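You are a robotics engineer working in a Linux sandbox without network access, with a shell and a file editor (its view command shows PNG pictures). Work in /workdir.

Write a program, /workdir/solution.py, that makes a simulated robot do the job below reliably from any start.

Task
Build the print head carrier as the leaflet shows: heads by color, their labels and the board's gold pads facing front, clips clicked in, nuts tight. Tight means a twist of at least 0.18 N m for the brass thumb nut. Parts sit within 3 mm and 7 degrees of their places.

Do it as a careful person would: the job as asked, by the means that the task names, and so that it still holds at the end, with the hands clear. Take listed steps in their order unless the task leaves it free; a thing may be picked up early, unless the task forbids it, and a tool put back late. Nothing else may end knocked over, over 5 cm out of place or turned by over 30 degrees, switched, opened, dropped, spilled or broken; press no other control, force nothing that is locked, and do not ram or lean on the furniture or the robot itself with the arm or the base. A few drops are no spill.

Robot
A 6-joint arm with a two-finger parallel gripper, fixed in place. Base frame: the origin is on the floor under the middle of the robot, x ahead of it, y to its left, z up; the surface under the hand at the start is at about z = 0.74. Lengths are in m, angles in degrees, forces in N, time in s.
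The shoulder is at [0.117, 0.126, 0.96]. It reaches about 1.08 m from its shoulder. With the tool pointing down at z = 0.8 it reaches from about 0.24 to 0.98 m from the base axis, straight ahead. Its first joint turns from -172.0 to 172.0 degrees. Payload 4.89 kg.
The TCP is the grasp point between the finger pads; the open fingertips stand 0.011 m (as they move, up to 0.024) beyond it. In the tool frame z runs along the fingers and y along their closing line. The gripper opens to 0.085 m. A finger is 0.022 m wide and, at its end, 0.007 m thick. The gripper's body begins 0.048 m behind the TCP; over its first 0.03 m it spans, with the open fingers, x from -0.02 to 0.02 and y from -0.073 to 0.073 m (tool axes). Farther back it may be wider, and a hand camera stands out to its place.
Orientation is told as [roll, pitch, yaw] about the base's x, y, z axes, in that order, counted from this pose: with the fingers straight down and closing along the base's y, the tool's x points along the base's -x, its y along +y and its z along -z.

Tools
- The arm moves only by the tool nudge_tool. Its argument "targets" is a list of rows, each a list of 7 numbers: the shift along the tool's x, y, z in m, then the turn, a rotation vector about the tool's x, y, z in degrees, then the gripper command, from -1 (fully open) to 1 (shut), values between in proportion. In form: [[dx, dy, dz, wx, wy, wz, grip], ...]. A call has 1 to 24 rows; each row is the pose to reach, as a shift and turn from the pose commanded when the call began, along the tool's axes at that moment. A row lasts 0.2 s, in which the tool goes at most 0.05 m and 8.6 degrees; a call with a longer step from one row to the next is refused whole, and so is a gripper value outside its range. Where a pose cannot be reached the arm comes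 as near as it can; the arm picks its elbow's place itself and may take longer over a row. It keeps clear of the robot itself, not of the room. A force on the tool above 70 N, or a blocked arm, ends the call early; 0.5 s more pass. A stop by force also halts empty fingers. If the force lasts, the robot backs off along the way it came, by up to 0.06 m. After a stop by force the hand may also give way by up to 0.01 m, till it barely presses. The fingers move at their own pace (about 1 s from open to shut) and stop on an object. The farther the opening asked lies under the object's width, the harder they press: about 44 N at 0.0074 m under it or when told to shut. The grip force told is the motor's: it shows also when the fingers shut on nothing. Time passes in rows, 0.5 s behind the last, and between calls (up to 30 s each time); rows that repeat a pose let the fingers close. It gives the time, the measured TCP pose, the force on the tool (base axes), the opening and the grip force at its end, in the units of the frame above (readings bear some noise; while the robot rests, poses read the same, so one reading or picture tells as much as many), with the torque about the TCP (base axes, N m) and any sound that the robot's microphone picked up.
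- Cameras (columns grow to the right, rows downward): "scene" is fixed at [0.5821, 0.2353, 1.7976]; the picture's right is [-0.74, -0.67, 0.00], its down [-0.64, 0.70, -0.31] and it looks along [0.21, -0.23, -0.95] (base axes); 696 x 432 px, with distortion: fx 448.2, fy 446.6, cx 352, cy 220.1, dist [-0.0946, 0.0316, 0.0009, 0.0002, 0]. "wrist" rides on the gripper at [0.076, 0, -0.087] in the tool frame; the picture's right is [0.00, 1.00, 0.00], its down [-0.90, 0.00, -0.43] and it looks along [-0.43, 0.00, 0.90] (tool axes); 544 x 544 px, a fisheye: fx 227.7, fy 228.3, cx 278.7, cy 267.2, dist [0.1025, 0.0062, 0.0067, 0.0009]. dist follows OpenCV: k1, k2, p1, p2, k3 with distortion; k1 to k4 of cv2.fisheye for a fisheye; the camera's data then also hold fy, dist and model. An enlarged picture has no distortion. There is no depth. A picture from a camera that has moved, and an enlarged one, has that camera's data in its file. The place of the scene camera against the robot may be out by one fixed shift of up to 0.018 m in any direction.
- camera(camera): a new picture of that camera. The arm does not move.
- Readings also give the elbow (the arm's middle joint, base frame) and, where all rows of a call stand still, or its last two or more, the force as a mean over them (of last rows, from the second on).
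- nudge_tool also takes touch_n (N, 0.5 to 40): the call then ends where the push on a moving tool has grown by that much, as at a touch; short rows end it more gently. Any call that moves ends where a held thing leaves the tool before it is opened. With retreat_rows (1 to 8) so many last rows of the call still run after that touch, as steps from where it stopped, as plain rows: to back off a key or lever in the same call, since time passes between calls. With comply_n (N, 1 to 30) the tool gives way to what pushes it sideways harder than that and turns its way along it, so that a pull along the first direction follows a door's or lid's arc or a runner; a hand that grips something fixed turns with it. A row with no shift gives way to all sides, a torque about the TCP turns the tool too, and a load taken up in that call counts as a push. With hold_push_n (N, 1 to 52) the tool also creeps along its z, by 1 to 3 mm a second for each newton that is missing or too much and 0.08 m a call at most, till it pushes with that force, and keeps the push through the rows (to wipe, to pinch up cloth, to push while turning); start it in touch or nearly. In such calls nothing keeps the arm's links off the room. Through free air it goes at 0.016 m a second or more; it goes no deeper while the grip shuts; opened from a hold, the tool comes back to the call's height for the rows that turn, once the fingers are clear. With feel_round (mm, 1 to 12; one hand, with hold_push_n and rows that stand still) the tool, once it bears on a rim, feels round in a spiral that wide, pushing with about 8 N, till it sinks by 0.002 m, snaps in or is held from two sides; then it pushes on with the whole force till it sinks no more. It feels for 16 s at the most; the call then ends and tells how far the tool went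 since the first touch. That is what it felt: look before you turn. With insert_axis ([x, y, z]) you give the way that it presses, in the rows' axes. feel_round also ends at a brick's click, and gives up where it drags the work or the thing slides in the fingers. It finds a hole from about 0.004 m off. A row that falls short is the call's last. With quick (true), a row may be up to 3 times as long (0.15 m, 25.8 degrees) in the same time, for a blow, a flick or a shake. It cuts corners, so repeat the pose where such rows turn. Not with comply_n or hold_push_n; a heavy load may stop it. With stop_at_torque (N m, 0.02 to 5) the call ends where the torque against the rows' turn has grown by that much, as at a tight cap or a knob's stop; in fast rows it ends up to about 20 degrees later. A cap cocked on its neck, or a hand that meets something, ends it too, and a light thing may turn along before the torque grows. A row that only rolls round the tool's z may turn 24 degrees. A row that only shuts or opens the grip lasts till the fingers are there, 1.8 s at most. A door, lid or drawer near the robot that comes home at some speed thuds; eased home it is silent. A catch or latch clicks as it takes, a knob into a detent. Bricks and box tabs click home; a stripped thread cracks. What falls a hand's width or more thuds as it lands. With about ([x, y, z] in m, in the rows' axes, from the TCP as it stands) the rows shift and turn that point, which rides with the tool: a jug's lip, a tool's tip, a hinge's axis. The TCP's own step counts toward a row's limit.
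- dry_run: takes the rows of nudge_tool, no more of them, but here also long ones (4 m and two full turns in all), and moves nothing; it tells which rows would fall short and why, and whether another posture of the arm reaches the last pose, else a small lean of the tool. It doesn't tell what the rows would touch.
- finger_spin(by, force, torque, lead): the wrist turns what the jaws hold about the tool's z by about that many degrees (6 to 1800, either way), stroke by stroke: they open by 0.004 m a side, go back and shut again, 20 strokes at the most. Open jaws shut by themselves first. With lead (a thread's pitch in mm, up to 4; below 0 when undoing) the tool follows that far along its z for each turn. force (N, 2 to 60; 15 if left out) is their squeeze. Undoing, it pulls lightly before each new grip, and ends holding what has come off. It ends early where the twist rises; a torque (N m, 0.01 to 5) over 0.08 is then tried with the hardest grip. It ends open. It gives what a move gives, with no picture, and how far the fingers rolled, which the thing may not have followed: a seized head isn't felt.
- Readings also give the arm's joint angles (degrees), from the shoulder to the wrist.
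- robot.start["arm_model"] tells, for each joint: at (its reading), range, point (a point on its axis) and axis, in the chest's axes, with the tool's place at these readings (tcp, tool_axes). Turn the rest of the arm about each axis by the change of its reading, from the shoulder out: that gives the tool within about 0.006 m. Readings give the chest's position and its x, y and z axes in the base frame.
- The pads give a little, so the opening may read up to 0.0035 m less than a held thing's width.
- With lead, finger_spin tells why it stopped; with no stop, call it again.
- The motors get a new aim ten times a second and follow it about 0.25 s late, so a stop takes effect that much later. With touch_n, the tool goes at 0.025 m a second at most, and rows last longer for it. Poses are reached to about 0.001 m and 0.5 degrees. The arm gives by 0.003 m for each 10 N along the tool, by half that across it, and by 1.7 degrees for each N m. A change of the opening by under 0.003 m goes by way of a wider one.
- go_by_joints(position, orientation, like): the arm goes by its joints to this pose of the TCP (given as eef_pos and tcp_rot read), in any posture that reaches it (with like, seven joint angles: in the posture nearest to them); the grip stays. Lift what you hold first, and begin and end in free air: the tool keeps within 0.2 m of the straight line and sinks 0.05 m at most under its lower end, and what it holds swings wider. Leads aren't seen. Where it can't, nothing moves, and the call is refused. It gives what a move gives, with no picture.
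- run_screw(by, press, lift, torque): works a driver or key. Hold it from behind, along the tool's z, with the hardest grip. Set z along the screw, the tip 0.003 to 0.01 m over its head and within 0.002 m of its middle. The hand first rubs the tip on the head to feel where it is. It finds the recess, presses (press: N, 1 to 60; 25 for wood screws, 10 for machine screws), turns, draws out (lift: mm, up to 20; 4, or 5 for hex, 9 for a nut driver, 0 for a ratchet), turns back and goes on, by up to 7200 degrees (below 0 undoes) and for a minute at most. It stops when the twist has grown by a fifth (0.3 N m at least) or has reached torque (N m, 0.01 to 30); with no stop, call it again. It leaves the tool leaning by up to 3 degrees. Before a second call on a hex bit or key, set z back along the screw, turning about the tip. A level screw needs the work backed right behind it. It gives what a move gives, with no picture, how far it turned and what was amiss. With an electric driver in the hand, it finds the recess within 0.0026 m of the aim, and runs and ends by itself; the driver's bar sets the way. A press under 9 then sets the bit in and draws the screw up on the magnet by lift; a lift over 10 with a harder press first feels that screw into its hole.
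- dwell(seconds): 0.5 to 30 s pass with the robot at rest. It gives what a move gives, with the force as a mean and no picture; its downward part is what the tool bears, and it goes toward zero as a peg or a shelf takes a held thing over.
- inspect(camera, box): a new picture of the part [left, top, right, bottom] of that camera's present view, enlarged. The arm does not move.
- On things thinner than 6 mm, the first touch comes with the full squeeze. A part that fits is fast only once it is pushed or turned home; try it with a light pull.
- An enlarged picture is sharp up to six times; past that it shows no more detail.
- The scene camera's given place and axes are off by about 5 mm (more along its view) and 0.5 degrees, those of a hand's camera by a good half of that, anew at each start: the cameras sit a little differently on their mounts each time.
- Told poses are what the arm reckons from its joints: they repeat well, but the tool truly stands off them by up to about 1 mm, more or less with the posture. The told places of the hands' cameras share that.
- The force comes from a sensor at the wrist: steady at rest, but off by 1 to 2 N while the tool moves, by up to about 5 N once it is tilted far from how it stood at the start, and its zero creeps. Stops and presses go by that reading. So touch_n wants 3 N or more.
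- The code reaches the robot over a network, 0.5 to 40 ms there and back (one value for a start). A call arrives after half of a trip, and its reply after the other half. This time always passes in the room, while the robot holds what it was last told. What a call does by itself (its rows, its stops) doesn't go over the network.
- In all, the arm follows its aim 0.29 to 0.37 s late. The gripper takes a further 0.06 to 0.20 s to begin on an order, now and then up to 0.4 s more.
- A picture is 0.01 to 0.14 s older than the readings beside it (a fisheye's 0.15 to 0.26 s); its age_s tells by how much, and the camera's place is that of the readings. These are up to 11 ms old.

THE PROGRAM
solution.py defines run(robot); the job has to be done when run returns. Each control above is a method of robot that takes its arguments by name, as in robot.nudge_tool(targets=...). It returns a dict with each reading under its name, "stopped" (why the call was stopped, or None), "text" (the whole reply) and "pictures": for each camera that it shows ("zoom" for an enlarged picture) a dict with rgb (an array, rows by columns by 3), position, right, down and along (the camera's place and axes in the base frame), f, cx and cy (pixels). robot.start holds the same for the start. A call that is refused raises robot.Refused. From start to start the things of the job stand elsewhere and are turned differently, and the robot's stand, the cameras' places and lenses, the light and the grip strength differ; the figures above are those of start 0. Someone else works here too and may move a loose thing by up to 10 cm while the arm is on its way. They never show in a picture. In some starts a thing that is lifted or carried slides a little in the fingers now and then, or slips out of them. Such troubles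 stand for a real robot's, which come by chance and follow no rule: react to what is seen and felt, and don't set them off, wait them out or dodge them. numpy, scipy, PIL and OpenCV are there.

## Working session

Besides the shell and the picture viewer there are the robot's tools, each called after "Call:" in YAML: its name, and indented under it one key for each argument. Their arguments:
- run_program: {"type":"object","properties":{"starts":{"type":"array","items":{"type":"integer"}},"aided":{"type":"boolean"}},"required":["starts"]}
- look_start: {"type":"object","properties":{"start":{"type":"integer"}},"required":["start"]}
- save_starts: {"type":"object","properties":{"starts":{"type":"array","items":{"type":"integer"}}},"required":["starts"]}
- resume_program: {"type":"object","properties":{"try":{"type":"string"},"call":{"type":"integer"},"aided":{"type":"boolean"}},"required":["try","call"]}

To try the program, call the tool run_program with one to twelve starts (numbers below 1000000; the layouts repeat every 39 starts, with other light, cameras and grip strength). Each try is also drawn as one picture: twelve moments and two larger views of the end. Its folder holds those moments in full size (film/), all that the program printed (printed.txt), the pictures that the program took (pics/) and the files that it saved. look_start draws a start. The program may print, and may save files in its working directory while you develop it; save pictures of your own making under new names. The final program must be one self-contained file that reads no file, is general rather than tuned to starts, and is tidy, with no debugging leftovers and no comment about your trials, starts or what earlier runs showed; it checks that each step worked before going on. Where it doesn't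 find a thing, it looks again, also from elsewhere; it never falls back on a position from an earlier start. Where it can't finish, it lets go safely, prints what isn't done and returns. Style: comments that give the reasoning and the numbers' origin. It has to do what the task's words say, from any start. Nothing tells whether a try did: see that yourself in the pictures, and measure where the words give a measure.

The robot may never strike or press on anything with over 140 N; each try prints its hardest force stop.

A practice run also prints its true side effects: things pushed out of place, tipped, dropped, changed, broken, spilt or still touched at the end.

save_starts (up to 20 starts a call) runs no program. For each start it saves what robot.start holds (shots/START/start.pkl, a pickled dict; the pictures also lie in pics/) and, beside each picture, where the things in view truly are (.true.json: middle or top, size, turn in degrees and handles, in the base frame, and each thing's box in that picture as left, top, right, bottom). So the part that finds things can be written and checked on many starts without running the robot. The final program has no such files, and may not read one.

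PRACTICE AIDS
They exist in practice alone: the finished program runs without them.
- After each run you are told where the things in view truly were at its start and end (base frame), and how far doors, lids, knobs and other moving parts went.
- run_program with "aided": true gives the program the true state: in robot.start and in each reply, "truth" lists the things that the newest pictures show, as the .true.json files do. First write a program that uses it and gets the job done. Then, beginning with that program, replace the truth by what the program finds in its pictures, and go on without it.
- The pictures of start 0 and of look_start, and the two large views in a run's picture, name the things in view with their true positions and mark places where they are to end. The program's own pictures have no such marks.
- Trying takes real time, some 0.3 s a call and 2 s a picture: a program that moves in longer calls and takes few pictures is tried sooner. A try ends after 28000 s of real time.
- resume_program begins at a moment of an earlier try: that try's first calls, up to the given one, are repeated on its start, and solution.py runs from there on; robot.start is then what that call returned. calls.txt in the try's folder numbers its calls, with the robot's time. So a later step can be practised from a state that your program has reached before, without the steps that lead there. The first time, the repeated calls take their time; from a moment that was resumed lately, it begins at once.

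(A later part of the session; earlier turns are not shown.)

```bash
cd /workdir && cat src/30_arm.py src/40_sight.py src/45_eye.py
```

```text
# ---------------------------------------------------------------------------
# The arm and its hand
# ---------------------------------------------------------------------------

DOWN = pose(np.diag([-1.0, 1.0, -1.0]))  # the tool at roll = pitch = yaw = 0
FULL_OPENING = 85.0
# The hand camera's nominal place and axes (right, down, along) in the tool frame.
MOUNT = pose(np.array([Y, unit(np.array([-0.9027, 0, -0.4303])),
                       unit(np.array([-0.4303, 0, 0.9027]))]).T, (76.4, 0, -86.2))


def tool_pose(place, yaw, lean=0.0):
    """The tool at this place; a lean above 0 swings the fingers away from the camera's side."""
    return shift(place) @ turn(Z, yaw) @ turn(Y, -lean) @ DOWN


def fingertip(opening):
    """How far the fingertips stand beyond the TCP: they move on an arc (from side views)."""
    return np.interp(opening, [0, 21, 34, 55, 70, 85], [24.5, 24.2, 23.3, 20.5, 16.7, 11.0])


def hand_boxes(opening):
    """The hand in the tool frame (from side views): pads first, then links, body, camera, plug."""
    y, tip = opening / 2, fingertip(opening)
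    finger = [(-11, 11, y, y + 7.3, tip - 37.5, tip),
              (-8, 8, y + 7, y + 14, tip - 43, tip - 7),
              (-15, 15, y, min(y + 37, 76), tip - 55, tip - 41),
              (-19, 19, y / 2, min(y + 49, 76), tip - 72, tip - 55),
              (-20, 20, 0, min(y + 63, 76), tip - 115, tip - 72)]
    return ([(a, b, s * c, s * d, e, f) for a, b, c, d, e, f in finger for s in (1, -1)]
            + [(-40, 40, -40, 40, -190, -86), (60, 102, -16, 16, -130, -80),
               (-56, -30, -16, 16, -140, -80)])


class Kinematics:
    """Closed-form kinematics of the arm in its elbow-up posture, sized from arm_model."""

    def __init__(self, start):
        model = start["arm_model"]
        point, axis = 1000 * np.array(model["point"]), np.array(model["axis"])
        self.base = 1000 * np.array(start["chest position"]) + point[0]
        self.upper = norm(np.cross(point[3] - point[1], axis[1]))
        self.fore = norm(np.cross(point[4] - point[3], axis[1]))
        self.aside = (point[5] - point[0]) @ axis[1]
        self.link = abs((point[6] - point[5]) @ axis[5])
        self.tool = (1000 * np.array(model["tcp"]) - point[5]) @ axis[6]
        self.roll_limit = model["range"][6][1] - 3

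    def wrist(self, place, way):
        """For a TCP and tool axis: the last joints' crossing, the arm plane's normal, axis 5."""
        cross = place - self.tool * way
        x, y, _ = cross - self.base
        swing = np.arctan2(y, x) - np.arcsin(min(1.0, self.aside / np.hypot(x, y)))
        normal = np.array([-np.sin(swing), np.cos(swing), 0])
        return cross, normal, unit(np.cross(way, normal))

    def roll(self, tool):
        """The last joint's angle."""
        way = tool[:3, 2]
        fifth = self.wrist(tool[:3, 3], way)[2]
        return np.degrees(np.arctan2(tool[:3, 1] @ fifth, tool[:3, 1] @ np.cross(fifth, way)))

    def spare(self, tool):
        """How much reach is left at this pose; below 0 the arm can't take it."""
        cross, normal, fifth = self.wrist(tool[:3, 3], tool[:3, 2])
        span = norm(cross - self.link * fifth - self.aside * normal - self.base)
        if abs(self.roll(tool)) > self.roll_limit or abs(tool[:3, 2] @ normal) > 0.85:
            return -100.0  # at the roll's stop, or near the wrist's singularity
        return min(self.upper + self.fore - span, span - 230)  # folded closer, it meets itself

    def links(self, tool):
        """The wrist's housings (about 90 mm across) and the forearm's end, as boxes."""
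        way = tool[:3, 2]
        cross, normal, fifth = self.wrist(tool[:3, 3], way)
        second = pose(np.c_[fifth, np.cross(way, fifth), way], cross)
        first = pose(np.c_[fifth, normal, np.cross(fifth, normal)], cross - self.link * fifth)
        return Solid.join([Solid.of([(-55, 60, -45, 45, -45, 55)], second),
                           Solid.of([(-45, 45, -190, 60, -45, 45)], first)])

    def coordinates(self, tool):
        """Place, yaw and lean; the yaw is counted so that going by it never passes the roll's stop."""
        _, _, z, w = Rotation.from_matrix((tool @ DOWN)[:3, :3]).as_quat()
        x, y, _ = tool[:3, 3] - self.base
        yaw, bearing = np.degrees([2 * np.arctan2(z, w), np.arctan2(y, x)])
        yaw += 360 * round((bearing - self.roll(tool) - yaw) / 360)
        return np.r_[tool[:3, 3], yaw, untwist(turn(Z, -yaw) @ tool @ DOWN)[3:5]]

    def between(self, a, b, step, swing=8.0):
        """Poses from a to b on a straight line; a part in a leaning grasp stays upright on it."""
        first = self.coordinates(a)
        change = self.coordinates(b) - first
        count = int(max(norm(change[:3]) / step, (abs(change[3]) + norm(change[4:])) / swing)) + 1
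        return [shift(c[:3]) @ turn(Z, c[3]) @ twist([0, 0, 0, *c[4:], 0]) @ DOWN
                for c in first + np.outer(np.arange(1, count + 1) / count, change)]


class Hand:
    """Drives the arm to poses in the base frame; nudge_tool itself only takes relative rows."""

    def __init__(self, robot):
        self.robot, self.arm = robot, Kinematics(robot.start)
        self.reply, self.grip = robot.start, FULL_OPENING
        self.bias = np.zeros(3)  # from the pose readings to the frame of the camera's told places
        self.heard = ""
        self.aim = self.measured

    @property
    def measured(self):
        axes = Rotation.from_euler("xyz", self.reply["tcp_rot"], degrees=True).as_matrix()
        return pose(axes, 1000 * np.array(self.reply["eef_pos"]) + self.bias) @ DOWN

    @property
    def opening(self):
        return 1000 * self.reply["opening"]

    @property
    def force(self):
        return np.array(self.reply["contact_force"])

    def note(self, reply, poses=()):
        """Takes in a reply. Rows count from the aim, which a stop or a short row resets."""
        self.reply, stopped = reply, reply["stopped"]
        self.heard += reply.get("heard") or ""
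        measured = self.measured
        if len(poses) and stopped and "on the row's line" in stopped:
            way = [a @ twist(s * untwist(inv(a) @ b)) for a, b in zip([self.aim, *poses], poses)
                   for s in np.linspace(0, 1, 11)]
            self.aim = min(way, key=lambda p: norm(p[:3, 3] - measured[:3, 3]))
        elif stopped or not len(poses):
            self.aim = measured
        elif norm(self.force) > 4:  # the arm gives under load, so its pose says little of the aim
            self.aim = poses[-1]
        else:
            distance, angle = apart(poses[-1], measured)
            # Poses are reached to about 0.3 mm; a blend is better than either aim or reading.
            share = 1 if distance > 2 or angle > 1 else 0.4
            self.aim = poses[-1] @ twist(share * untwist(inv(poses[-1]) @ measured))
        return reply

    def rows(self, poses, grip=None, **options):
        """Runs through the poses, a row each; tells whether nothing stopped the arm."""
        self.grip = self.grip if grip is None else grip
        command = float(np.clip(1 - 2 * self.grip / FULL_OPENING, -1, 1))
        for k in range(0, len(poses), 20):  # at most 24 rows and under half a turn a call
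            part = poses[k:k + 20]
            targets = [[*map(float, untwist(inv(self.aim) @ p) / [1000, 1000, 1000, 1, 1, 1]),
                        command] for p in part]
            if self.note(self.robot.nudge_tool(targets=targets, **options), part)["stopped"]:
                return False
        return True

    def go(self, *stations, step=42.0, grip=None, **options):
        """Goes on straight lines through the stations and lets the arm settle."""
        poses = [self.aim]
        for station in stations:
            poses += self.arm.between(poses[-1], station, step)
        return self.rows(poses[1:] + poses[-1:], grip, **options)

        return self.rows([self.aim] * 2, opening)


# ---------------------------------------------------------------------------
# Pictures, and fitting shapes to their edges
# ---------------------------------------------------------------------------

class View:
    """An enlarged (hence undistorted) picture of the hand camera."""

    def __init__(self, picture, tool, opening):
        self.rgb, self.focal = picture["rgb"], picture["f"]
        self.centre = np.array([picture["cx"], picture["cy"]])
        axes = Rotation.from_matrix(np.c_[picture["right"], picture["down"], picture["along"]])
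        self.told = pose(axes.as_matrix(), 1000 * np.array(picture["position"]))
        self.camera, self.tool, self.opening = self.told, tool, opening
        self.hand = Solid.of(hand_boxes(opening)[:11], inv(MOUNT))
        # The square root evens out the grain between light and shade.
        self.tone = cv2.GaussianBlur(16 * np.sqrt(self.rgb.astype(np.float32) + 4), (0, 0), 0.6)

    @property
    def eye(self):
        return self.camera[:3, 3]

    def pixels(self, seen):
        """Pixels of points given in the camera's frame."""
        return self.focal * seen[..., :2] / np.maximum(seen[..., 2:], 1.0) + self.centre

    def project(self, points):
        return self.pixels(moved(inv(self.camera), points))

    def inside(self, pixels, margin=4):
        return ((pixels > margin) & (pixels < np.array(self.rgb.shape[1::-1]) - margin)).all(-1)

    def on_plane(self, pixels, height):
        rays = np.concatenate([(pixels - self.centre) / self.focal,
                               np.ones(np.shape(pixels)[:-1] + (1,))], -1) @ self.camera[:3, :3].T
        return self.eye + rays * ((height - self.eye[2]) / np.minimum(rays[..., 2:], -1e-3))

    def scale(self, point):
        """Pixels per mm at a point."""
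        return self.focal / max(moved(inv(self.camera), point)[2], 1.0)

    def cover(self, shape, frame, origin=(0, 0), size=None):
        """A mask of the pixels that a shape takes up, in the picture or a part of it."""
        mask = np.zeros(self.rgb.shape[:2] if size is None else size, np.uint8)
        for box in (self.project(moved(frame, shape.points)) - origin).reshape(-1, 8, 2):
            hull = cv2.convexHull(np.int32(8 * np.clip(box, -3000, 3000)))
            cv2.fillConvexPoly(mask, hull, 1, shift=3)
        return mask

    @cached_property
    def tints(self):
        """Per pixel, log red/green, log green/blue and log brightness, less the bench's nearby.

        Taken against the bench, they hardly depend on the lamp, the camera or the arm's shadow.
        """
        red, green, blue = cv2.split(np.log(cv2.GaussianBlur(self.rgb + np.float32(12), (0, 0), 0.8)))
        raw = np.dstack([red - green, green - blue, (red + green + blue) / 3])
        small = raw[::4, ::4]
        even = norm(small - cv2.blur(small, (5, 5))) < 0.04
        tan = even & (small[..., 0] > -0.06) & (small[..., 0] < 0.35) & (abs(small[..., 1] - 0.3) < 0.22)
        usual = np.median(small[tan] if tan.any() else small.reshape(-1, 3), axis=0)
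        bench = np.float32(even & (abs(small - usual) < [0.05, 0.12, 0.9]).all(-1))[..., None]
        sums = np.dstack([small * bench, bench])
        sums = cv2.GaussianBlur(sums, (0, 0), 3) + 0.03 * cv2.GaussianBlur(sums, (0, 0), 12)
        sums += 1e-4 * np.append(usual, 1).astype(np.float32)
        return raw - cv2.resize(sums[..., :3] / sums[..., 3:], raw.shape[1::-1])

    def slopes(self, ends, reach):
        """The contrast across pieces of edge (two pixels each), up to `reach` pixels aside.

        Colours are averaged along the piece first, which brings faint edges out of the grain.
        """
        along = ends[:, 1] - ends[:, 0]
        normal = unit(np.c_[-along[:, 1], along[:, 0]])
        offsets = np.arange(-np.ceil(reach) - 2, np.ceil(reach) + 2.1, 0.5)
        grid = (ends[:, 0, None, None] + np.linspace(0, 1, 8)[:, None, None] * along[:, None, None]
                + offsets[:, None] * normal[:, None, None]).astype(np.float32)
        colours = cv2.remap(self.tone, grid.reshape(len(ends), -1, 2), None, cv2.INTER_LINEAR,
                            borderMode=cv2.BORDER_REPLICATE).reshape(len(ends), 8, -1, 3).mean(1)
        return offsets, normal, 2 * norm(gaussian_filter1d(colours, 1.0, axis=1, order=1))

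    def edges(self, ends, reach):
        """For each piece, the likeliest edge's pixel, the piece's normal and a weight up to 1."""
        offsets, normal, slope = self.slopes(ends, reach)
        peak = (slope >= np.roll(slope, 1, 1)) & (slope > np.roll(slope, -1, 1))
        # Beyond a clear contrast, nearness counts for more than strength.
        merit = (peak * np.minimum(slope, 12 + 0.1 * slope) * np.exp(-(offsets / reach) ** 2)
                 * (abs(offsets) <= reach))
        best, rows = np.clip(merit.argmax(1), 1, len(offsets) - 2), np.arange(len(ends))
        before, at, after = (slope[rows, best + k] for k in (-1, 0, 1))
        found = offsets[best] + 0.25 * (before - after) / np.minimum(before - 2 * at + after, -1e-6)
        weight = (merit.max(1) > 0) * np.clip((at - 2) / 8, 0, 1)  # the grain's slope is about 2
        return ends.mean(1) + found[:, None] * normal, normal, weight

    def slide(self, shape, frame, reach):
        """The level shift, up to about `reach` mm, that lays most of a shape's edges on edges."""
        middle = moved(frame, shape.middle)
        ends = self.project(moved(frame, shape.seen_from(moved(inv(frame), self.eye))[0]))
        ends, reach = ends[self.inside(ends).all(1)], reach * self.scale(middle)
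        if not len(ends):
            return np.zeros(3)
        offsets, normal, slope = self.slopes(ends, reach)
        slope = gaussian_filter1d(np.minimum(slope, 12), 2.0, axis=1)
        steps = np.array(list(itertools.product(np.linspace(-reach, reach, 41), repeat=2)))
        steps = steps[norm(steps) <= reach]
        merit = slope[np.arange(len(ends)), np.int32(2 * (steps @ normal.T - offsets[0]) + 0.5)]
        return self.on_plane(self.project(middle) + steps[merit.sum(1).argmax()], middle[2]) - middle


def fit(shape, views, place, spread, reaches, blockers=None, inner=0.4, start=0.0):
    """Fits a shape to the edges in the views, by Gauss-Newton steps with ever shorter reach.

    place(values, k) gives the shape's pose in the frame of camera k; the values are expected
    within `spread` of 0. blockers[k] is what stands in the way, in that camera's frame.
    Edges inside the outline count by `inner`. Gives the values and the support: the share of
    the outline that lies on an edge, half of it counted in the direction where that share is
    least, so that a bar's long sides can't vouch for its ends.
    """
    spread = np.array(spread, float)
    values, support = np.zeros(len(spread)) + start, 0.0
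    for reach in reaches:
        pieces = []
        for k, view in enumerate(views):
            frame = place(values, k)
            ends, outline = shape.seen_from(inv(frame)[:3, 3])
            seen = moved(frame, ends)
            pixels = view.pixels(seen)
            keep = view.inside(pixels).all(1) & (norm(pixels[:, 1] - pixels[:, 0]) > 1)
            if blockers:
                keep &= ~blockers[k].hides(np.zeros(3), seen.mean(1), -0.3)
            if keep.sum() < 4:
                continue
            middle, scale = ends[keep].mean(1), view.focal / seen[keep, :, 2].mean()
            found, normal, weight = view.edges(pixels[keep], max(1.5, reach * scale))
            per_mm = max(scale, 2.0)  # coarser pictures can't place an edge any better

            def miss(trial):
                return ((view.pixels(moved(place(trial, k), middle)) - found) * normal).sum(1)

            now = miss(values)
            slope = np.array([miss(values + 0.01 * e) - now for e in np.eye(len(values))]).T / 0.01
            pieces.append((slope / per_mm, now / per_mm, weight, outline[keep], normal))
        if not pieces:
            return values, 0.0
        slope, miss_mm, weight, outline, normal = map(np.concatenate, zip(*pieces))
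        step = np.zeros(len(values))
        for _ in range(6):  # Cauchy weights drop wrong matches; a good one is off by 0.25 mm
            left = miss_mm + slope @ step
            trust = (weight * np.where(outline, 1, inner) / 0.25 ** 2
                     / (1 + (left / (0.35 * reach)) ** 2))
            step = -np.linalg.solve((slope.T * trust) @ slope + np.diag(spread ** -2),
                                    (slope.T * trust) @ miss_mm + values / spread ** 2)
        values = values + step
        hit = (abs(miss_mm + slope @ step) < 0.4) * np.minimum(2 * weight, 1)
        angles = np.radians(range(0, 180, 15))
        facing = (normal[outline] @ [np.cos(angles), np.sin(angles)]) ** 2
        shares = hit[outline] @ facing / np.maximum(facing.sum(0), 2)
        support = (shares.min() + hit[outline].sum() / max(outline.sum(), 8)) / 2
    return values, support


class Eye:
    """The hand camera, with the error of its mount once that is known."""

    def __init__(self, hand):
        self.hand, self.lens = hand, hand.robot.start["pictures"]["wrist"]
        self.error = np.eye(4)  # the true camera in the frame of the told one
        self.biases = []

    @property
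    def mount(self):
        return MOUNT @ self.error

    def shoot(self, box):
        reply = self.hand.robot.inspect(camera="wrist", box=[int(round(v)) for v in box])
        view = View(reply["pictures"]["zoom"], self.hand.aim, self.hand.opening)
        view.camera = view.told @ self.error
        self.biases.append((view.told @ inv(MOUNT))[:3, 3] - 1000 * np.array(self.hand.reply["eef_pos"]))
        self.hand.bias = np.mean(self.biases, axis=0)
        dbg("bias", self.biases[-1], self.hand.bias) if len(self.biases) % 10 == 0 else 0  #DBG
        return view

    def wide(self):
        """The widest window that the hand leaves free: about 60 degrees, above the fingers."""
        x, y = self.lens["cx"], self.lens["cy"]
        return self.shoot([x - 108, y - 160, x + 108, y + 32])

    def at(self, points, margin=8):
        """A window round the points; 92 pixels is the sixfold enlargement that is still sharp."""
        seen = moved(inv(self.hand.aim @ self.mount), points)
        angle = np.minimum(np.arctan2(norm(seen[:, :2]), seen[:, 2]), 0.95)[:, None]
        bent = angle * np.polyval([*self.lens["dist"][::-1], 1], angle ** 2) * unit(seen[:, :2])
        pixels = bent * [self.lens["f"], self.lens["fy"]] + [self.lens["cx"], self.lens["cy"]]
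        middle = (pixels.max(0) + pixels.min(0)) / 2
        half = np.maximum(np.ptp(pixels, axis=0) / 2 + margin, 40)
        return self.shoot(np.clip([*(middle - half), *(middle + half)], 0, 543))
```

```bash
cd /workdir && cat src/50_spot.py
```

```text
# ---------------------------------------------------------------------------
# Finding things on the bench
# ---------------------------------------------------------------------------

# Colours in terms of View.tints: the hue (the angle of the first two tints) and its spread,
# the range of saturation (their length), and the range of brightness.
COLOURS = {
    "red": (0, 16, 0.25, 9, -9, 9), "orange": (42, 9, 0.42, 9, -9, 9),
    "wood": (49, 13, 0.18, 0.85, -9, 0), "bronze": (53, 14, 0.15, 0.9, -9, 9),
    "brass": (76, 16, 0.17, 0.9, -9, 9), "yellow": (86, 13, 0.42, 9, -9, 9),
    "felt": (96, 32, 0.055, 0.36, -9, 9), "green": (138, 20, 0.2, 9, -9, 9),
    "teal": (187, 10, 0.25, 9, -9, 9), "cyan": (210, 13, 0.28, 9, -9, 9),
    "white": (240, 28, 0.055, 0.33, -0.6, 9), "purple": (287, 15, 0.28, 9, -9, 9),
    "magenta": (331, 15, 0.35, 9, -9, 9), "black": (0, 999, 0.001, 0.33, -9, -0.7)}


def likeness(view, *colours):
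    """How well each pixel has one of the colours, from 0 to 1."""
    a, b, light = cv2.split(view.tints)
    saturation, hue = cv2.cartToPolar(a, b, angleInDegrees=True)
    maps = []
    for middle, spread, least, most, darkest, brightest in (COLOURS[c] for c in colours):
        off = (hue - middle + 180) % 360 - 180
        within = np.minimum.reduce([2 * (saturation / least - 1), 3 * (1 - saturation / most),
                                    2 * (light - darkest), 2 * (brightest - light)])
        maps.append(np.exp(-0.5 * (off / spread) ** 4) * np.clip(within + 0.5, 0, 1))
    return np.max(maps, axis=0)


def level(values):
    """A shift along the bench and a turn about its normal."""
    return twist([values[0], values[1], 0, 0, 0, values[2]])


class Part:
    """A part as it was seen: `spot` is its place and yaw on the bench."""

    def __init__(self, kind, rest, spot, merit=1.0):
        self.kind, self.rest, self.spot, self.merit = kind, rest, spot, merit

    @property
    def frame(self):
        return self.spot @ self.rest.frame

    @property
    def middle(self):
        return moved(self.frame, self.kind.shape.middle)

    @property
    def solid(self):
        return self.rest.shape.at(self.frame)

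    def outline(self, view, colour, yaws, reach):
        """Moves, by up to `reach` mm and one of the yaws, to where it covers most of its colour."""
        scale, pixel = view.scale(self.middle), view.project(self.middle)
        shrink = min(1.0, 45 / (scale * norm(self.rest.shape.size)))  # a coarse match will do
        half, slack = int(scale * norm(self.rest.shape.size) * 0.75), int(scale * reach)
        corner = np.round(pixel) - half
        grid = np.float32([[shrink, 0, shrink * (slack - corner[0])],
                           [0, shrink, shrink * (slack - corner[1])]])
        window = cv2.warpAffine(cv2.GaussianBlur(colour, (0, 0), 0.4 / shrink) - 0.35, grid,
                                (int(2 * shrink * (half + slack)) + 1,) * 2)
        best = (-np.inf,)
        for yaw in yaws:
            mask = view.cover(self.rest.shape, self.spot @ turn(Z, yaw) @ self.rest.frame, corner,
                              (2 * half, 2 * half))
            mask = cv2.resize(np.float32(mask), None, None, shrink, shrink, cv2.INTER_AREA)
            _, score, _, at = cv2.minMaxLoc(cv2.matchTemplate(window, mask, cv2.TM_CCORR))
            best = max(best, (score, yaw, at))
        found = view.on_plane(pixel + np.array(best[2]) / shrink - slack, self.middle[2])
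        self.spot = shift(found - self.middle) @ self.spot @ turn(Z, best[1])

    def settled(self, view, colour, start=(0, 0, 0)):
        """The part fitted to the edges, and rated by them and by the colour inside and around."""
        inverse, grain = inv(view.camera), max(1.0, 2 / view.scale(self.middle))
        shape, spot = self.rest.shape, shift(start) @ self.spot
        values, support = fit(shape, [view], lambda v, _: inverse @ spot @ level(v) @ self.rest.frame,
                              [3, 3, 10], grain * np.array([2.5, 2, 1.5, 1, 0.7, 0.5]), [view.hand])
        part = Part(self.kind, self.rest, spot @ level(values))
        inside, width = view.cover(shape, part.frame), 2 * int(3 * view.scale(self.middle)) + 1
        around = cv2.dilate(inside, np.ones((width, width), np.uint8)) - inside
        shown = view.inside(view.project(moved(part.frame, shape.points)), 0).mean()
        contrast = max(0.0, cv2.mean(colour, inside)[0] - cv2.mean(colour, around)[0])
        part.merit = shown * support * contrast ** 0.5 * (0.9 if self.rest.tipped else 1)
        return part

    def fitted(self, view, colour):
        """As settled(), with a second start in case a shadow has drawn the outline aside."""
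        part = self.settled(view, colour)
        aside = view.slide(part.rest.shape, part.frame, 4 + max(part.rest.shape.size) / 10)
        if norm(aside) < 1:
            return part
        return max(part, part.settled(view, colour, aside), key=lambda p: p.merit)

    def marked(self, view):
        """Up to 0.6 if the marks that face the camera show, down to -0.4 if not; 0 if none face it."""
        if not self.kind.marks:
            return 0.0
        ends = view.project(moved(self.frame, self.kind.marks.seen_from(moved(inv(self.frame), view.eye))[0]))
        ends = ends[view.inside(ends).all(1)]
        return view.edges(ends, 1.5)[2].mean() - 0.4 if len(ends) else 0.0

    def oriented(self, view, rests):
        """The likeliest of the ways to fill this part's outline, and its lead over the next."""
        kind, options = self.kind, []
        colour, extent = likeness(view, *self.rest.colours), abs(self.rest.frame[:3, :3] @ kind.shape.size)
        for rest, yaw in itertools.product(rests, (0, 90, 180, 270)):
            part = Part(kind, rest, self.spot @ turn(Z, yaw))
            if (abs(abs((turn(Z, yaw) @ rest.frame)[:3, :3] @ kind.shape.size) - extent).max() < 2.5
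                    and not any(kind.alike(part.frame, other.frame) for other in options)):
                options.append(part.settled(view, colour))
        scores = [part.merit + part.marked(view) - 0.05 * part.rest.tipped for part in options]
        dbg("oriented", [(p.rest.tipped, p.merit, p.marked(view)) for p in options])  #DBG
        return options[np.argmax(scores)], max(scores) - max(sorted(scores)[:-1], default=-1)


def spot_parts(view, kind, rests, allowed):
    """The places in a view, among the allowed pixels, that may hold a part of this kind."""
    found, colours = [], {rest.colours: likeness(view, *rest.colours) for rest in rests}
    heat = cv2.GaussianBlur(colours[rests[0].colours] * allowed, (0, 0), 5)
    for _ in range(5):
        _, warmth, _, pixel = cv2.minMaxLoc(heat)
        if warmth < 0.25:
            break
        tries = []
        for rest in rests:
            colour, length = colours[rest.colours], max(rest.shape.size)
            height, step = moved(rest.frame, rest.shape.middle)[2], 400 / max(length, 40)
            part = Part(kind, rest, on_table(*view.on_plane(np.array(pixel), TABLE + height)[:2], 0))
            part.outline(view, colour * allowed, np.arange(0, 180, 2 * step), length / 2)
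            part.outline(view, colour * allowed, np.arange(-1.5, 1.6, 0.5) * step, 5)
            tries.append(part.fitted(view, colour))
            if tries[-1].merit > 0.85:
                break
        found.append(max(tries, key=lambda p: p.merit))
        heat *= cv2.dilate(view.cover(found[-1].rest.shape, found[-1].frame), np.ones((9, 9), np.uint8)) == 0
        cv2.circle(heat, pixel, 12, 0, -1)
    return found


def spot_held(view, mount, load, standing):
    """How a part sits in the fingers: its pose in the tool frame, and the support for it.

    One picture says little about depth. While the part still stands on the bench its height is
    known, so the picture gives its place along the pads. A later change is a slide downward.
    """
    camera, down = inv(mount), -view.tool[2, :3]
    pads = shift(0, 0, fingertip(view.opening) - 6) @ turn(Y, np.degrees(np.arctan2(down[0], down[2])))
    blockers = [Solid.of(hand_boxes(view.opening)[:2 if load.kind is BOARD else 11], camera)]

    def place(v, _):
        return camera @ pads @ twist(v) @ inv(pads) @ load.held

    # Each trial: how far it may go along the pads, downward and in pitch; its start; its doubt.
    if standing:
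        trials = [((2, 0.3, 0.3), x, 0, abs(x) / 200) for x in (0, -2, 2, -4, 4)]
    else:
        trials = ([((0.25, 0.25, 0.2), 0, 0, 0)]
                  + [((0.25, 4, 1.5), 0, z, 0.04 + z / 300) for z in (0, 3, 6, 9, 13)]
                  + [((3, 3, 1.5), x, z, 0.12) for x in (0, -3, 3) for z in (0, 4)])
    results = []
    for (along, downward, pitch), x, z, doubt in trials:
        values, support = fit(load.shape, [view], place, [along, 0.35, downward, 0.3, pitch, 0.4],
                              [2, 1.5, 1, 0.7, 0.5], blockers, start=np.array([x, 0, z, 0, 0, 0]))
        results.append((support - doubt - max(0, abs(values[0]) - 2 * along) / 5, support, values))
    _, support, values = max(results, key=lambda result: result[0])
    dbg("in hand", "A" if standing else "B", values, support)  #DBG
    return mount @ place(values, 0), support


def spot_carrier(view):
    """The carrier's pose, from a cyan and a magenta patch side by side and then from its edges."""
    patches = []
    for colour in ("cyan", "magenta"):
        _, _, stats, middles = cv2.connectedComponentsWithStats(np.uint8(likeness(view, colour) > 0.4))
        patches.append(view.on_plane(middles[1:][stats[1:, 4] > 12], TABLE + PATCH_Z))
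    best, least = None, 0.6
    for cyan, magenta in itertools.product(*patches):
        x, y, _ = magenta - cyan
        if abs(np.hypot(x, y) - 24) > 5:
            continue
        for off in (0, -4, 4):  # two patches give the yaw to some degrees only
            guess = (on_table(*(cyan + magenta)[:2] / 2, np.degrees(np.arctan2(y, x)) + off)
                     @ shift(0, -PATCH_Y, 0))
            values, support = fit(ROUGH_CARRIER, [view],
                                  lambda v, _: inv(view.camera) @ guess @ level(v) @ shift(0, 0, v[3]),
                                  [5, 5, 4, 3], [8, 6, 4, 3, 2, 1.5], inner=1)
            if support > least:
                best, least = guess @ level(values), support
    return best


def calibrate(views, carrier):
    """The carrier's pose and the camera's error on its mount, from views at different yaws.

    As the hand turns, the mount's error turns with it while the carrier stays; that tells the
    two apart. Each view may also be off by the arm's own error, some tenths of a mm.
    """
    def place(v, k):
        return inv(views[k].told @ twist(v[3:9])) @ shift(v[9 + 3 * k:12 + 3 * k]) @ carrier @ level(v)

    spread, blockers = [9, 9, 3] + [4] * 3 + [0.25] * 3 + [0.3] * 3 * len(views), [v.hand for v in views]
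    values = np.r_[np.zeros(9), np.ravel([v.slide(ROUGH_CARRIER, carrier, 14) for v in views])]
    for _ in range(3):  # a view that settled on wrong edges starts anew from what the others say
        values, _ = fit(ROUGH_CARRIER, views, place, spread, [3, 3, 2, 1.5, 1], blockers, 1, values)
        values[9:] = 0
    values, support = fit(CARRIER, views, place, spread, [1, 0.7, 0.6, 0.5], blockers, 1, values)
    dbg("calibrate", values[:9], support, values[9:].reshape(-1, 3).T)  #DBG
    return carrier @ level(values), twist(values[3:9]), support


def spot_leaflet(views, carrier):
    """The middle and yaw of the leaflet's foot: the longest straight border of white behind the carrier."""
    points = []
    for view in views:
        white = np.argwhere(likeness(view, "white")[::3, ::3] > 0.5)[:, ::-1] * 3.0
        points.append(moved(inv(carrier), view.on_plane(white, TABLE)))
    points = np.concatenate(points)
    points = points[(points[:, 1] > 88) & (points[:, 1] < 420) & (abs(points[:, 0]) < 500)]
    best, least = None, 200
    for yaw in range(-40, 41):
        x, y, _ = moved(turn(Z, -yaw), points).T
        before = np.cumsum(np.histogram(y, np.arange(0, 450, 2))[0])
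        jump = before[16:] - 2 * before[8:-8] + before[:-16]
        if jump.max() > least:
            least, foot = jump.max(), 2 * jump.argmax() + 18
            along = np.sort(x[(y > foot) & (y < foot + 60)])
            counts = np.searchsorted(along, along + LEAFLET_WIDTH) - np.arange(len(along))
            along = along[counts.argmax():][:counts.max()]
            best = carrier @ turn(Z, yaw) @ shift((along[0] + along[-1]) / 2, foot, 0)
    return best
```

```bash
cd /workdir && cat src/60_bench.py; cat dev/hooks.py dev/quick.py dev/show.sh
```

```text
# ---------------------------------------------------------------------------
# What stands on the bench, and where that leaves room for the hand
# ---------------------------------------------------------------------------

TRAVEL = TABLE + 118  # the lowest point of hand and part on the way: over the finished carrier


class Bench:
    """The carrier with what is fitted so far, the loose parts, and the fixed things around."""

    def __init__(self, carrier):
        self.carrier, self.fitted, self.parts = carrier, [], []
        self.fixtures = [(CARRIER, carrier)]
        self.upset = False  # once something has fallen, parts may lie any way up

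    def rests(self, kind):
        return kind.rests if self.upset else kind.rests[:1]

    def wanted(self, kind):
        return sum(seat.kind is kind and seat not in self.fitted for seat in SEATS)

    def missing(self):
        kinds = dict.fromkeys(seat.kind for seat in SEATS)
        return [k for k in kinds if sum(part.kind is k for part in self.parts) < self.wanted(k)]

    def standing(self):
        """Shapes and poses of all that isn't loose."""
        return self.fixtures + [(seat.kind.shape, self.carrier @ seat.frame) for seat in self.fitted]

    def obstacles(self, *but):
        return Solid.join([shape.at(frame) for shape, frame in self.standing()]
                          + [part.solid for part in self.parts if part not in but]
                          + [Solid.of([WALL], self.carrier)])

    def open_pixels(self, view):
        """The pixels of a view in which a loose part can show."""
        pixels = np.dstack(np.meshgrid(*(np.arange(n) for n in view.rgb.shape[1::-1])))
        x, y, _ = moved(inv(self.carrier), view.on_plane(pixels, TABLE)).transpose(2, 0, 1)
        taken = sum(view.cover(shape, frame) for shape, frame in self.standing())
        taken += view.cover(Shape.of(hand_boxes(view.opening)[:4]), view.camera @ inv(MOUNT))
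        return (taken == 0) & (x > BENCH[0]) & (x < BENCH[1]) & (y > BENCH[2]) & (y < BENCH[3])

    def update(self, views):
        """Takes in what the views show of the loose parts; gives the parts seen in them.

        Sightings are taken best first, as long as they don't overlap. What was seen earlier
        counts for less than a good new sighting, and less still if it should have shown now.
        """
        fresh = []
        for view in views:
            allowed = self.open_pixels(view)
            for kind in dict.fromkeys(seat.kind for seat in SEATS if seat not in self.fitted):
                fresh += [p for p in spot_parts(view, kind, self.rests(kind), allowed) if p.merit > 0.45]
        for part in self.parts:
            shown = any(v.inside(v.project(moved(part.frame, part.rest.shape.points))).all() for v in views)
            part.merit = min(part.merit, 0.5 if shown else 0.68)
        sightings, self.parts = sorted(fresh + self.parts, key=lambda p: -p.merit), []
        for part in sightings:
            if (sum(p.kind is part.kind for p in self.parts) < self.wanted(part.kind)
                    and part.solid.gap(self.obstacles()) > -3):
                self.parts.append(part)
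        return [part for part in self.parts if part in fresh]


class Grasp:
    """The tool's pose in a part's frame as it takes it and as it then holds it."""

    def __init__(self, taking, holding, width, cost):
        self.taking, self.holding, self.width, self.cost = taking, holding, width, cost


class Load:
    """A part in the fingers, with its pose in the tool frame and the way up it was taken."""

    def __init__(self, kind, rest, held, width):
        self.kind, self.shape, self.rest, self.held, self.width = kind, kind.shape, rest, held, width

    @property
    def points(self):
        return moved(self.held, self.shape.points)

    @property
    def hanging(self):
        return max(30, self.points[:, 2].max())


def grasps(kind, rest, tips, leans, tilts=(0,), offsets=(0,)):
    """Ways to take a resting part with the lowest corner of the pads `tips` over its underside.

    A lean turns the tool about the closing line, so the pads still lie flat on the part; it
    gains reach. A tilt leans it across that line, and the part rocks over as the pads close.
    """
    floor = moved(rest.frame, kind.shape.points)[:, 2].min()
    round_part = kind is NUT and rest.tipped != 1
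    pad = np.array(list(itertools.product(range(-10, 11, 2), [0], range(-1, -37, -2))))  # 4 mm2 each
    for yaw in kind.turns if round_part else (0, 180, 90, 270):
        box = moved(rest.frame if round_part else turn(Z, -yaw) @ rest.frame, corners(kind.hold))
        middle, (length, width, _), top = box.mean(0), np.ptp(box, axis=0), box[:, 2].max()
        height = (floor + tips + min(top, floor + tips + 30)) / 2
        ends = (length / 2 - 14, 14 - length / 2) if length > 50 else ()
        for lean, along in itertools.product(leans, (*offsets, *ends)) if width < 60 else ():
            sine, cosine = abs(np.sin(np.radians(lean))), np.cos(np.radians(lean))
            grip = shift(middle[0] + along, middle[1], height)
            for tilt in tilts:
                # The pads are 22 mm wide; a tilt lowers one of them, as they stand 12 mm open.
                depth = (height - floor - tips - 11 * sine - abs(np.radians(tilt)) * (width / 2 + 9)) / cosine
                tip = turn(Y, -lean) @ DOWN @ shift(0, 0, depth)
                area = 4 * (abs(moved(grip @ tip, pad) - middle) <= np.ptp(box, axis=0) / 2).all(1).sum()
                if area >= 40:
                    frame, tool = inv(rest.frame) @ turn(Z, yaw) @ grip, tip @ shift(0, 0, -fingertip(width))
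                    cost = (abs(lean) / 5 + abs(tilt) + 400 / area + 5 * (along in ends)
                            + 3 * (yaw % 180 != 0 and not round_part))
                    yield Grasp(frame @ turn(X, tilt) @ tool, frame @ tool, width, cost)


class Planner:
    """Finds poses and ways that the arm reaches and that keep it clear of everything."""

    def __init__(self, arm, bench):
        self.arm, self.bench = arm, bench

    def room(self, tool, opening, obstacles, load=None):
        """The least gap between the arm's end and the obstacles; below 0 also if out of reach."""
        if self.arm.spare(tool) < 3:
            return -100.0
        solids = [Solid.of(hand_boxes(opening), tool), self.arm.links(tool)]
        if load:
            solids.append(load.shape.at(tool @ load.held))
        solid = Solid.join(solids)
        return min(solid.gap(obstacles, 12), 3 * (solid.lowest() - TABLE))

    def within_reach(self, tool):
        """The pose, drawn towards the shoulder if the arm can't stretch that far."""
        inward = unit((self.arm.base - tool[:3, 3]) * [1, 1, 0])
        for _ in range(60):
            if not -100 < self.arm.spare(tool) < 6:
                break
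            tool = shift(4 * inward) @ tool
        return tool

    def way_up(self, tool, hanging, straight=16.0):
        """From a grasp up to where the hand travels, with a part `hanging` so far below the TCP."""
        first = shift(0, 0, straight) @ tool
        way = tool[:3, 2] / -tool[2, 2]
        rise = max(TRAVEL + hanging - first[2, 3], 10)
        return [first, self.within_reach(shift(-rise * way * [0.6, 0.6, 1]) @ first)]

    def way_room(self, stations, opening, obstacles, load=None, step=25.0):
        poses = [p for a, b in zip(stations, stations[1:]) for p in self.arm.between(a, b, step, 20)]
        least = np.inf
        for tool in poses:
            least = min(least, self.room(tool, opening, obstacles, load))
            if least < 0:
                break
        return least

    def grasp_room(self, tool, width, obstacles):
        """The room at a grasp and on the way to it, and the opening to come with."""
        best = (self.room(tool, width, obstacles), width + 6)
        if best[0] > 0:
            way = [tool, tool] + self.way_up(tool, 30)
            best = max((min(best[0], self.way_room(way, width + extra, obstacles), extra / 2 - 1),
                        width + extra) for extra in (7, 14))
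        return best

    def detour(self, start, goal, load):
        """A station by which a load goes round things rather than over them, lest it fall on one."""
        obstacles, radius = self.bench.obstacles(), max(load.shape.size[:2]) / 2 + 12
        a, b = (moved(tool @ load.held, load.shape.middle) for tool in (start, goal))
        best = (np.inf,)
        for x, y in itertools.product(range(-200, 201, 40), repeat=2):
            via = (a + b) / 2 + [x, y, 0]
            cost = sum(norm(via - end) * (1 + 8 * obstacles.beneath(np.linspace(end, via, 20), radius).mean())
                       for end in (a, b))
            best = min(best, (cost, x, y))
        way = self.arm.between(start, goal, norm(goal[:3, 3] - start[:3, 3]) / 39.5 + 1e-6, 360)
        return self.within_reach(shift(*best[1:], 0) @ way[len(way) // 2])

    def route(self, start, goal, opening, load=None):
        """Stations from start to goal: straight if that is clear, else nearer to the robot and higher."""
        obstacles, best = self.bench.obstacles(), (-np.inf, [goal])
        inward = [unit((self.bench.carrier[:3, 3] - [250, 0, 0] - p[:3, 3]) * [1, 1, 0]) for p in (start, goal)]
        ways = [[self.detour(start, goal, load)], []] if load else [[]]
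        ways += [[self.within_reach(shift(back * way + up * Z) @ p) for p, way in zip((start, goal), inward)]
                 for back, up in ((0, 40), (60, 30), (120, 60), (200, 80))]
        for way in ways:
            room = self.way_room([start, *way, goal], opening, obstacles, load, 40)
            if room > best[0] + 1:
                best = (room, [*way, goal])
            if room > 8:
                break
        return best[1]

    def look_pose(self, part, now, tried=()):
        """A pose from which the camera sees two sides of the part, aslant and unhidden."""
        obstacles, others = self.bench.obstacles(), self.bench.obstacles(part)
        points, options = moved(part.frame, part.rest.shape.points), []
        for yaw, lean in itertools.product(range(0, 360, 15), (0, 10, 20, 30)):
            axes = tool_pose((0, 0, 0), yaw, lean)
            sight = (axes @ MOUNT)[:3, :3] @ unit(np.array([0, -0.07, 1]))  # just above the fingers
            eye = part.middle - sight * (TRAVEL + 105 - part.middle[2]) / -sight[2]
            tool = shift(eye - (axes @ MOUNT)[:3, 3]) @ axes
            if self.arm.spare(tool) < 6:
                continue
            facing = abs(sight @ part.spot[:3, :2])
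            cost = (-100 * min(*facing, 0.25) + lean / 6 + abs(self.arm.roll(tool) - self.arm.roll(now)) / 40
                    + sum(max(0, 20 - apart(tool, other)[1] / 4) for other in tried))
            options.append((cost, len(options), tool, eye))
        best = None
        for cost, _, tool, eye in sorted(options)[:40]:
            cost += 60 * others.hides(eye, points).mean()
            if (best is None or cost < best[0]) and self.room(tool, FULL_OPENING, obstacles) > 8:
                best = (cost, tool)
        return best[1] if best else now

    def backdrop(self, tool, load):
        """A pose near this one in which the camera sees the held part against the bare bench."""
        obstacles, best = self.bench.obstacles(), None
        eye = moved(tool, MOUNT[:3, 3])
        grown = corners(np.c_[load.shape.low - 4, load.shape.high + 4].ravel())
        rays = moved(tool @ load.held, (grown[:, None] + grown[None]).reshape(-1, 3) / 2) - eye
        behind = eye + rays * (TABLE - eye[2]) / rays[:, 2:]
        for x, y in itertools.product(range(-160, 161, 40), range(-280, 1, 40)):
            way = self.bench.carrier[:3, :2] @ [x, y]
            cost = (norm(way) + 1500 * obstacles.hides(eye + way, behind + way).mean()
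                    + 150 * obstacles.beneath(eye + rays + way, 8).mean())
            if ((best is None or cost < best[0])
                    and self.room(shift(way) @ tool, load.width, obstacles, load) > 8):
                best = (cost, shift(way) @ tool)
        return best[1] if best else tool

    def direct(self, part, seat, *ignored):
        """The best grasp that serves both on the bench and at the seat: (grasp, opening, goal)."""
        if part.rest.tipped:
            return None
        if part.kind is BOARD:  # it can't be set down and taken anew, so any grasp has to do
            leans, tilts = (0, 10, -10, 20, -20, 30, -30), range(-24, 25, 3)
        else:
            leans, tilts = (0,) if part.kind is NUT else (0, 8, -8, 15, -15), (0,)
        obstacles, best = self.bench.obstacles(part, *ignored), None
        for grasp in sorted(grasps(part.kind, part.rest, part.kind.tips[0], leans, tilts), key=lambda g: g.cost):
            if best and grasp.cost > best[0]:
                break
            room, opening = self.grasp_room(part.frame @ grasp.taking, grasp.width, obstacles)
            for yaw in part.kind.turns if room > 1.5 else ():
                goal = self.bench.carrier @ seat.frame @ turn(Z, yaw)
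                tool = goal @ grasp.holding
                # The fingers that spin a nut have to stay clear of the cover's grip.
                if part.kind is NUT and abs(tool[:3, 1] @ self.bench.carrier[:3, 1]) < 0.95:
                    continue
                there = self.way_room([tool, tool] + self.way_up(tool, 60, seat.entry + 8), grasp.width + 6,
                                      obstacles)
                cost = grasp.cost + 2 * max(0, 5 - room) + max(0, 3 - there) + abs(self.arm.roll(tool)) / 90
                if there > 0.5 and (best is None or cost < best[0]):
                    best = (cost, grasp, opening, goal)
        return best and best[1:]

    def free_spots(self, shape, near, obstacles):
        """Places well within reach and with room all round, the nearest first."""
        radius, spots = max(shape.size) / 2 + 30, []
        for x, y in itertools.product(range(-400, 301, 35), range(-320, 41, 35)):
            place = moved(self.bench.carrier, [x, y, 0])
            if 430 < norm((place - self.arm.base)[:2]) < 830:
                room = Solid.of([centred(2 * radius, 2 * radius, 0, 60)], shift(place)).gap(obstacles, 40)
                if room > 0:
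                    spots.append((norm(place - near) - 6 * room, *place[:2]))
        return [spot[1:] for spot in sorted(spots)]

    def place_for(self, rest, holding, width, spots, obstacles):
        """The first of the spots, with a yaw, at which the hand has room to set a part down."""
        for spot, yaw in itertools.product(spots, (0, 90, -90, 180)):
            frame = on_table(*spot, heading(self.bench.carrier) + yaw) @ rest.frame
            if self.grasp_room(frame @ holding, width, obstacles)[0] > 2:
                return frame
        return None

    def restage(self, part, *ignored):
        """How to move a part to a free spot: (grasp, opening, its new pose, how it then rests).

        A toppled part is righted on the way by a quarter turn about the closing line: the tool
        takes it leaning one way and sets it down leaning the other.
        """
        kind, obstacles = part.kind, self.bench.obstacles(part, *ignored)
        spots = self.free_spots(kind.shape, part.middle, obstacles)[:12:3]
        rests = [r for r in kind.rests if r.tipped == part.rest.tipped - 1] + [part.rest]
        for rest in rests if kind is not BOARD else ():
            if rest is part.rest:
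                ways = range(-50, 51, 10), (0, 8, -8, 14, -14, 20, -20), (0,)
            else:
                ways = (35, -35, 45, -45, 55, -55, 63, -63), (0,), range(-9, 10, 3)
            lowest = 3 if part.rest.tipped == 1 else kind.tips[1]
            options = [g for extra in (0, 5) for g in grasps(kind, part.rest, lowest + extra, *ways)]
            takeable = []
            for grasp in sorted(options, key=lambda g: g.cost):
                hand = Solid.of(hand_boxes(grasp.width + 2), rest.frame @ grasp.holding)
                if (abs((rest.frame @ grasp.holding)[2, 1]) > 0.01 or hand.lowest() < 1.5
                        or hand.gap(kind.shape.at(rest.frame)) < 0):
                    continue
                room, opening = self.grasp_room(part.frame @ grasp.taking, grasp.width, obstacles)
                if room > 1.2:
                    takeable.append((grasp.cost + 2 * max(0, 5 - room), len(takeable), grasp, opening))
                if len(takeable) > 12:
                    break
            for _, _, grasp, opening in sorted(takeable):
                frame = self.place_for(rest, grasp.holding, grasp.width, spots, obstacles)
                if frame is not None:
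                    return grasp, opening, frame, rest
        return None

    def blocker(self, part, seat):
        """The neighbour to move out of the way of a part that can't be taken."""
        near = sorted((p for p in self.bench.parts if p is not part), key=lambda p: norm(p.middle - part.middle))
        movable = [p for p in near[:5] if norm(p.middle - part.middle) < 200 and self.restage(p)]
        return next((p for p in movable if self.direct(part, seat, p) or self.restage(part, p)),
                    movable[0] if movable else None)


import pickle, time, re
np.set_printoptions(precision=2, suppress=True, linewidth=250, legacy="1.25")
_LOG, _OUT, _T0 = [], open("dbg.txt", "w"), time.time()
def _fmt(a):
    if isinstance(a, (float, np.floating)): return f"{a:.2f}"
    if isinstance(a, (list, tuple)): return "[" + " ".join(_fmt(x) for x in a) + "]"
    return re.sub(r" +", " ", str(a))
def dbg(*a):
    _OUT.write(f"{time.time()-_T0:4.0f} " + " ".join(_fmt(x) for x in a) + "\n"); _OUT.flush()
def keep(tag, v, **kw):
    _LOG.append(tag); dbg("  pic", len(_LOG) - 1, tag) if tag not in ("cal", "survey") else 0
    with open("views.pkl", "ab") as f:
        pickle.dump(dict(tag=tag, png=cv2.imencode(".png", v.rgb)[1], f=v.focal, c=v.centre, told=v.told, camera=v.camera, tool=v.tool, opening=v.opening, **kw), f)
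def said(r):
    return {k: v for k, v in r.items() if k not in ("t", "eef_pos", "tcp_rot", "contact_force", "torque", "opening", "grasp_force", "joint angles", "elbow", "chest position", "chest axes", "stopped", "text", "pictures", "truth", "arm_model") and v}
_TRUTH = [[]]
def against_truth(job, p):
    c = [t for t in _TRUTH[0] if t["name"] == p.kind.name]
    if not c: return ""
    t = min(c, key=lambda t: norm(1000 * np.array(t["centre"]) - p.middle))
    return np.r_[p.middle - 1000 * np.array(t["centre"]), (heading(p.frame) - t["yaw"] + 180) % 360 - 180, t["tilt"]]
class _Spy:
    def __init__(s, robot): s.r, s.start, s.Refused, s.n = robot, robot.start, robot.Refused, 0
    def __getattr__(s, name):
        def call(**kw):
            r = getattr(s.r, name)(**kw); s.n += 1
            if r.get("truth") and r.get("pictures"): _TRUTH[0] = r["truth"]
            return r
        return call
_run = run
def run(robot):
    import traceback
    try: _run(_Spy(robot))
    except Exception: dbg("CRASH", traceback.format_exc())
SEATS[:] = [SEATS[0], SEATS[6], SEATS[10], SEATS[11]]
#!/bin/bash
# show.sh run from-pattern [to-pattern]
sed -n "/$2/,/${3:-ZZZZ}/p" runs/$1/dbg.txt | grep -E "^ *[0-9]+ " | grep -v " pic \| over \| lifted\| hover" | sed -e "s/\"joints allow a turn about the tool's z of\": \[[^]]*\]//; s/'mean force': \[[^]]*\]//; s/stopped in row \([0-9]*\): the force on the tool changed by as much as was asked; the commanded pose now lies on the row's line, as far along as the tool got/TOUCH\1/; s/'stopped in row.*//; s/told-aim.*//" | cut -c1-220
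```

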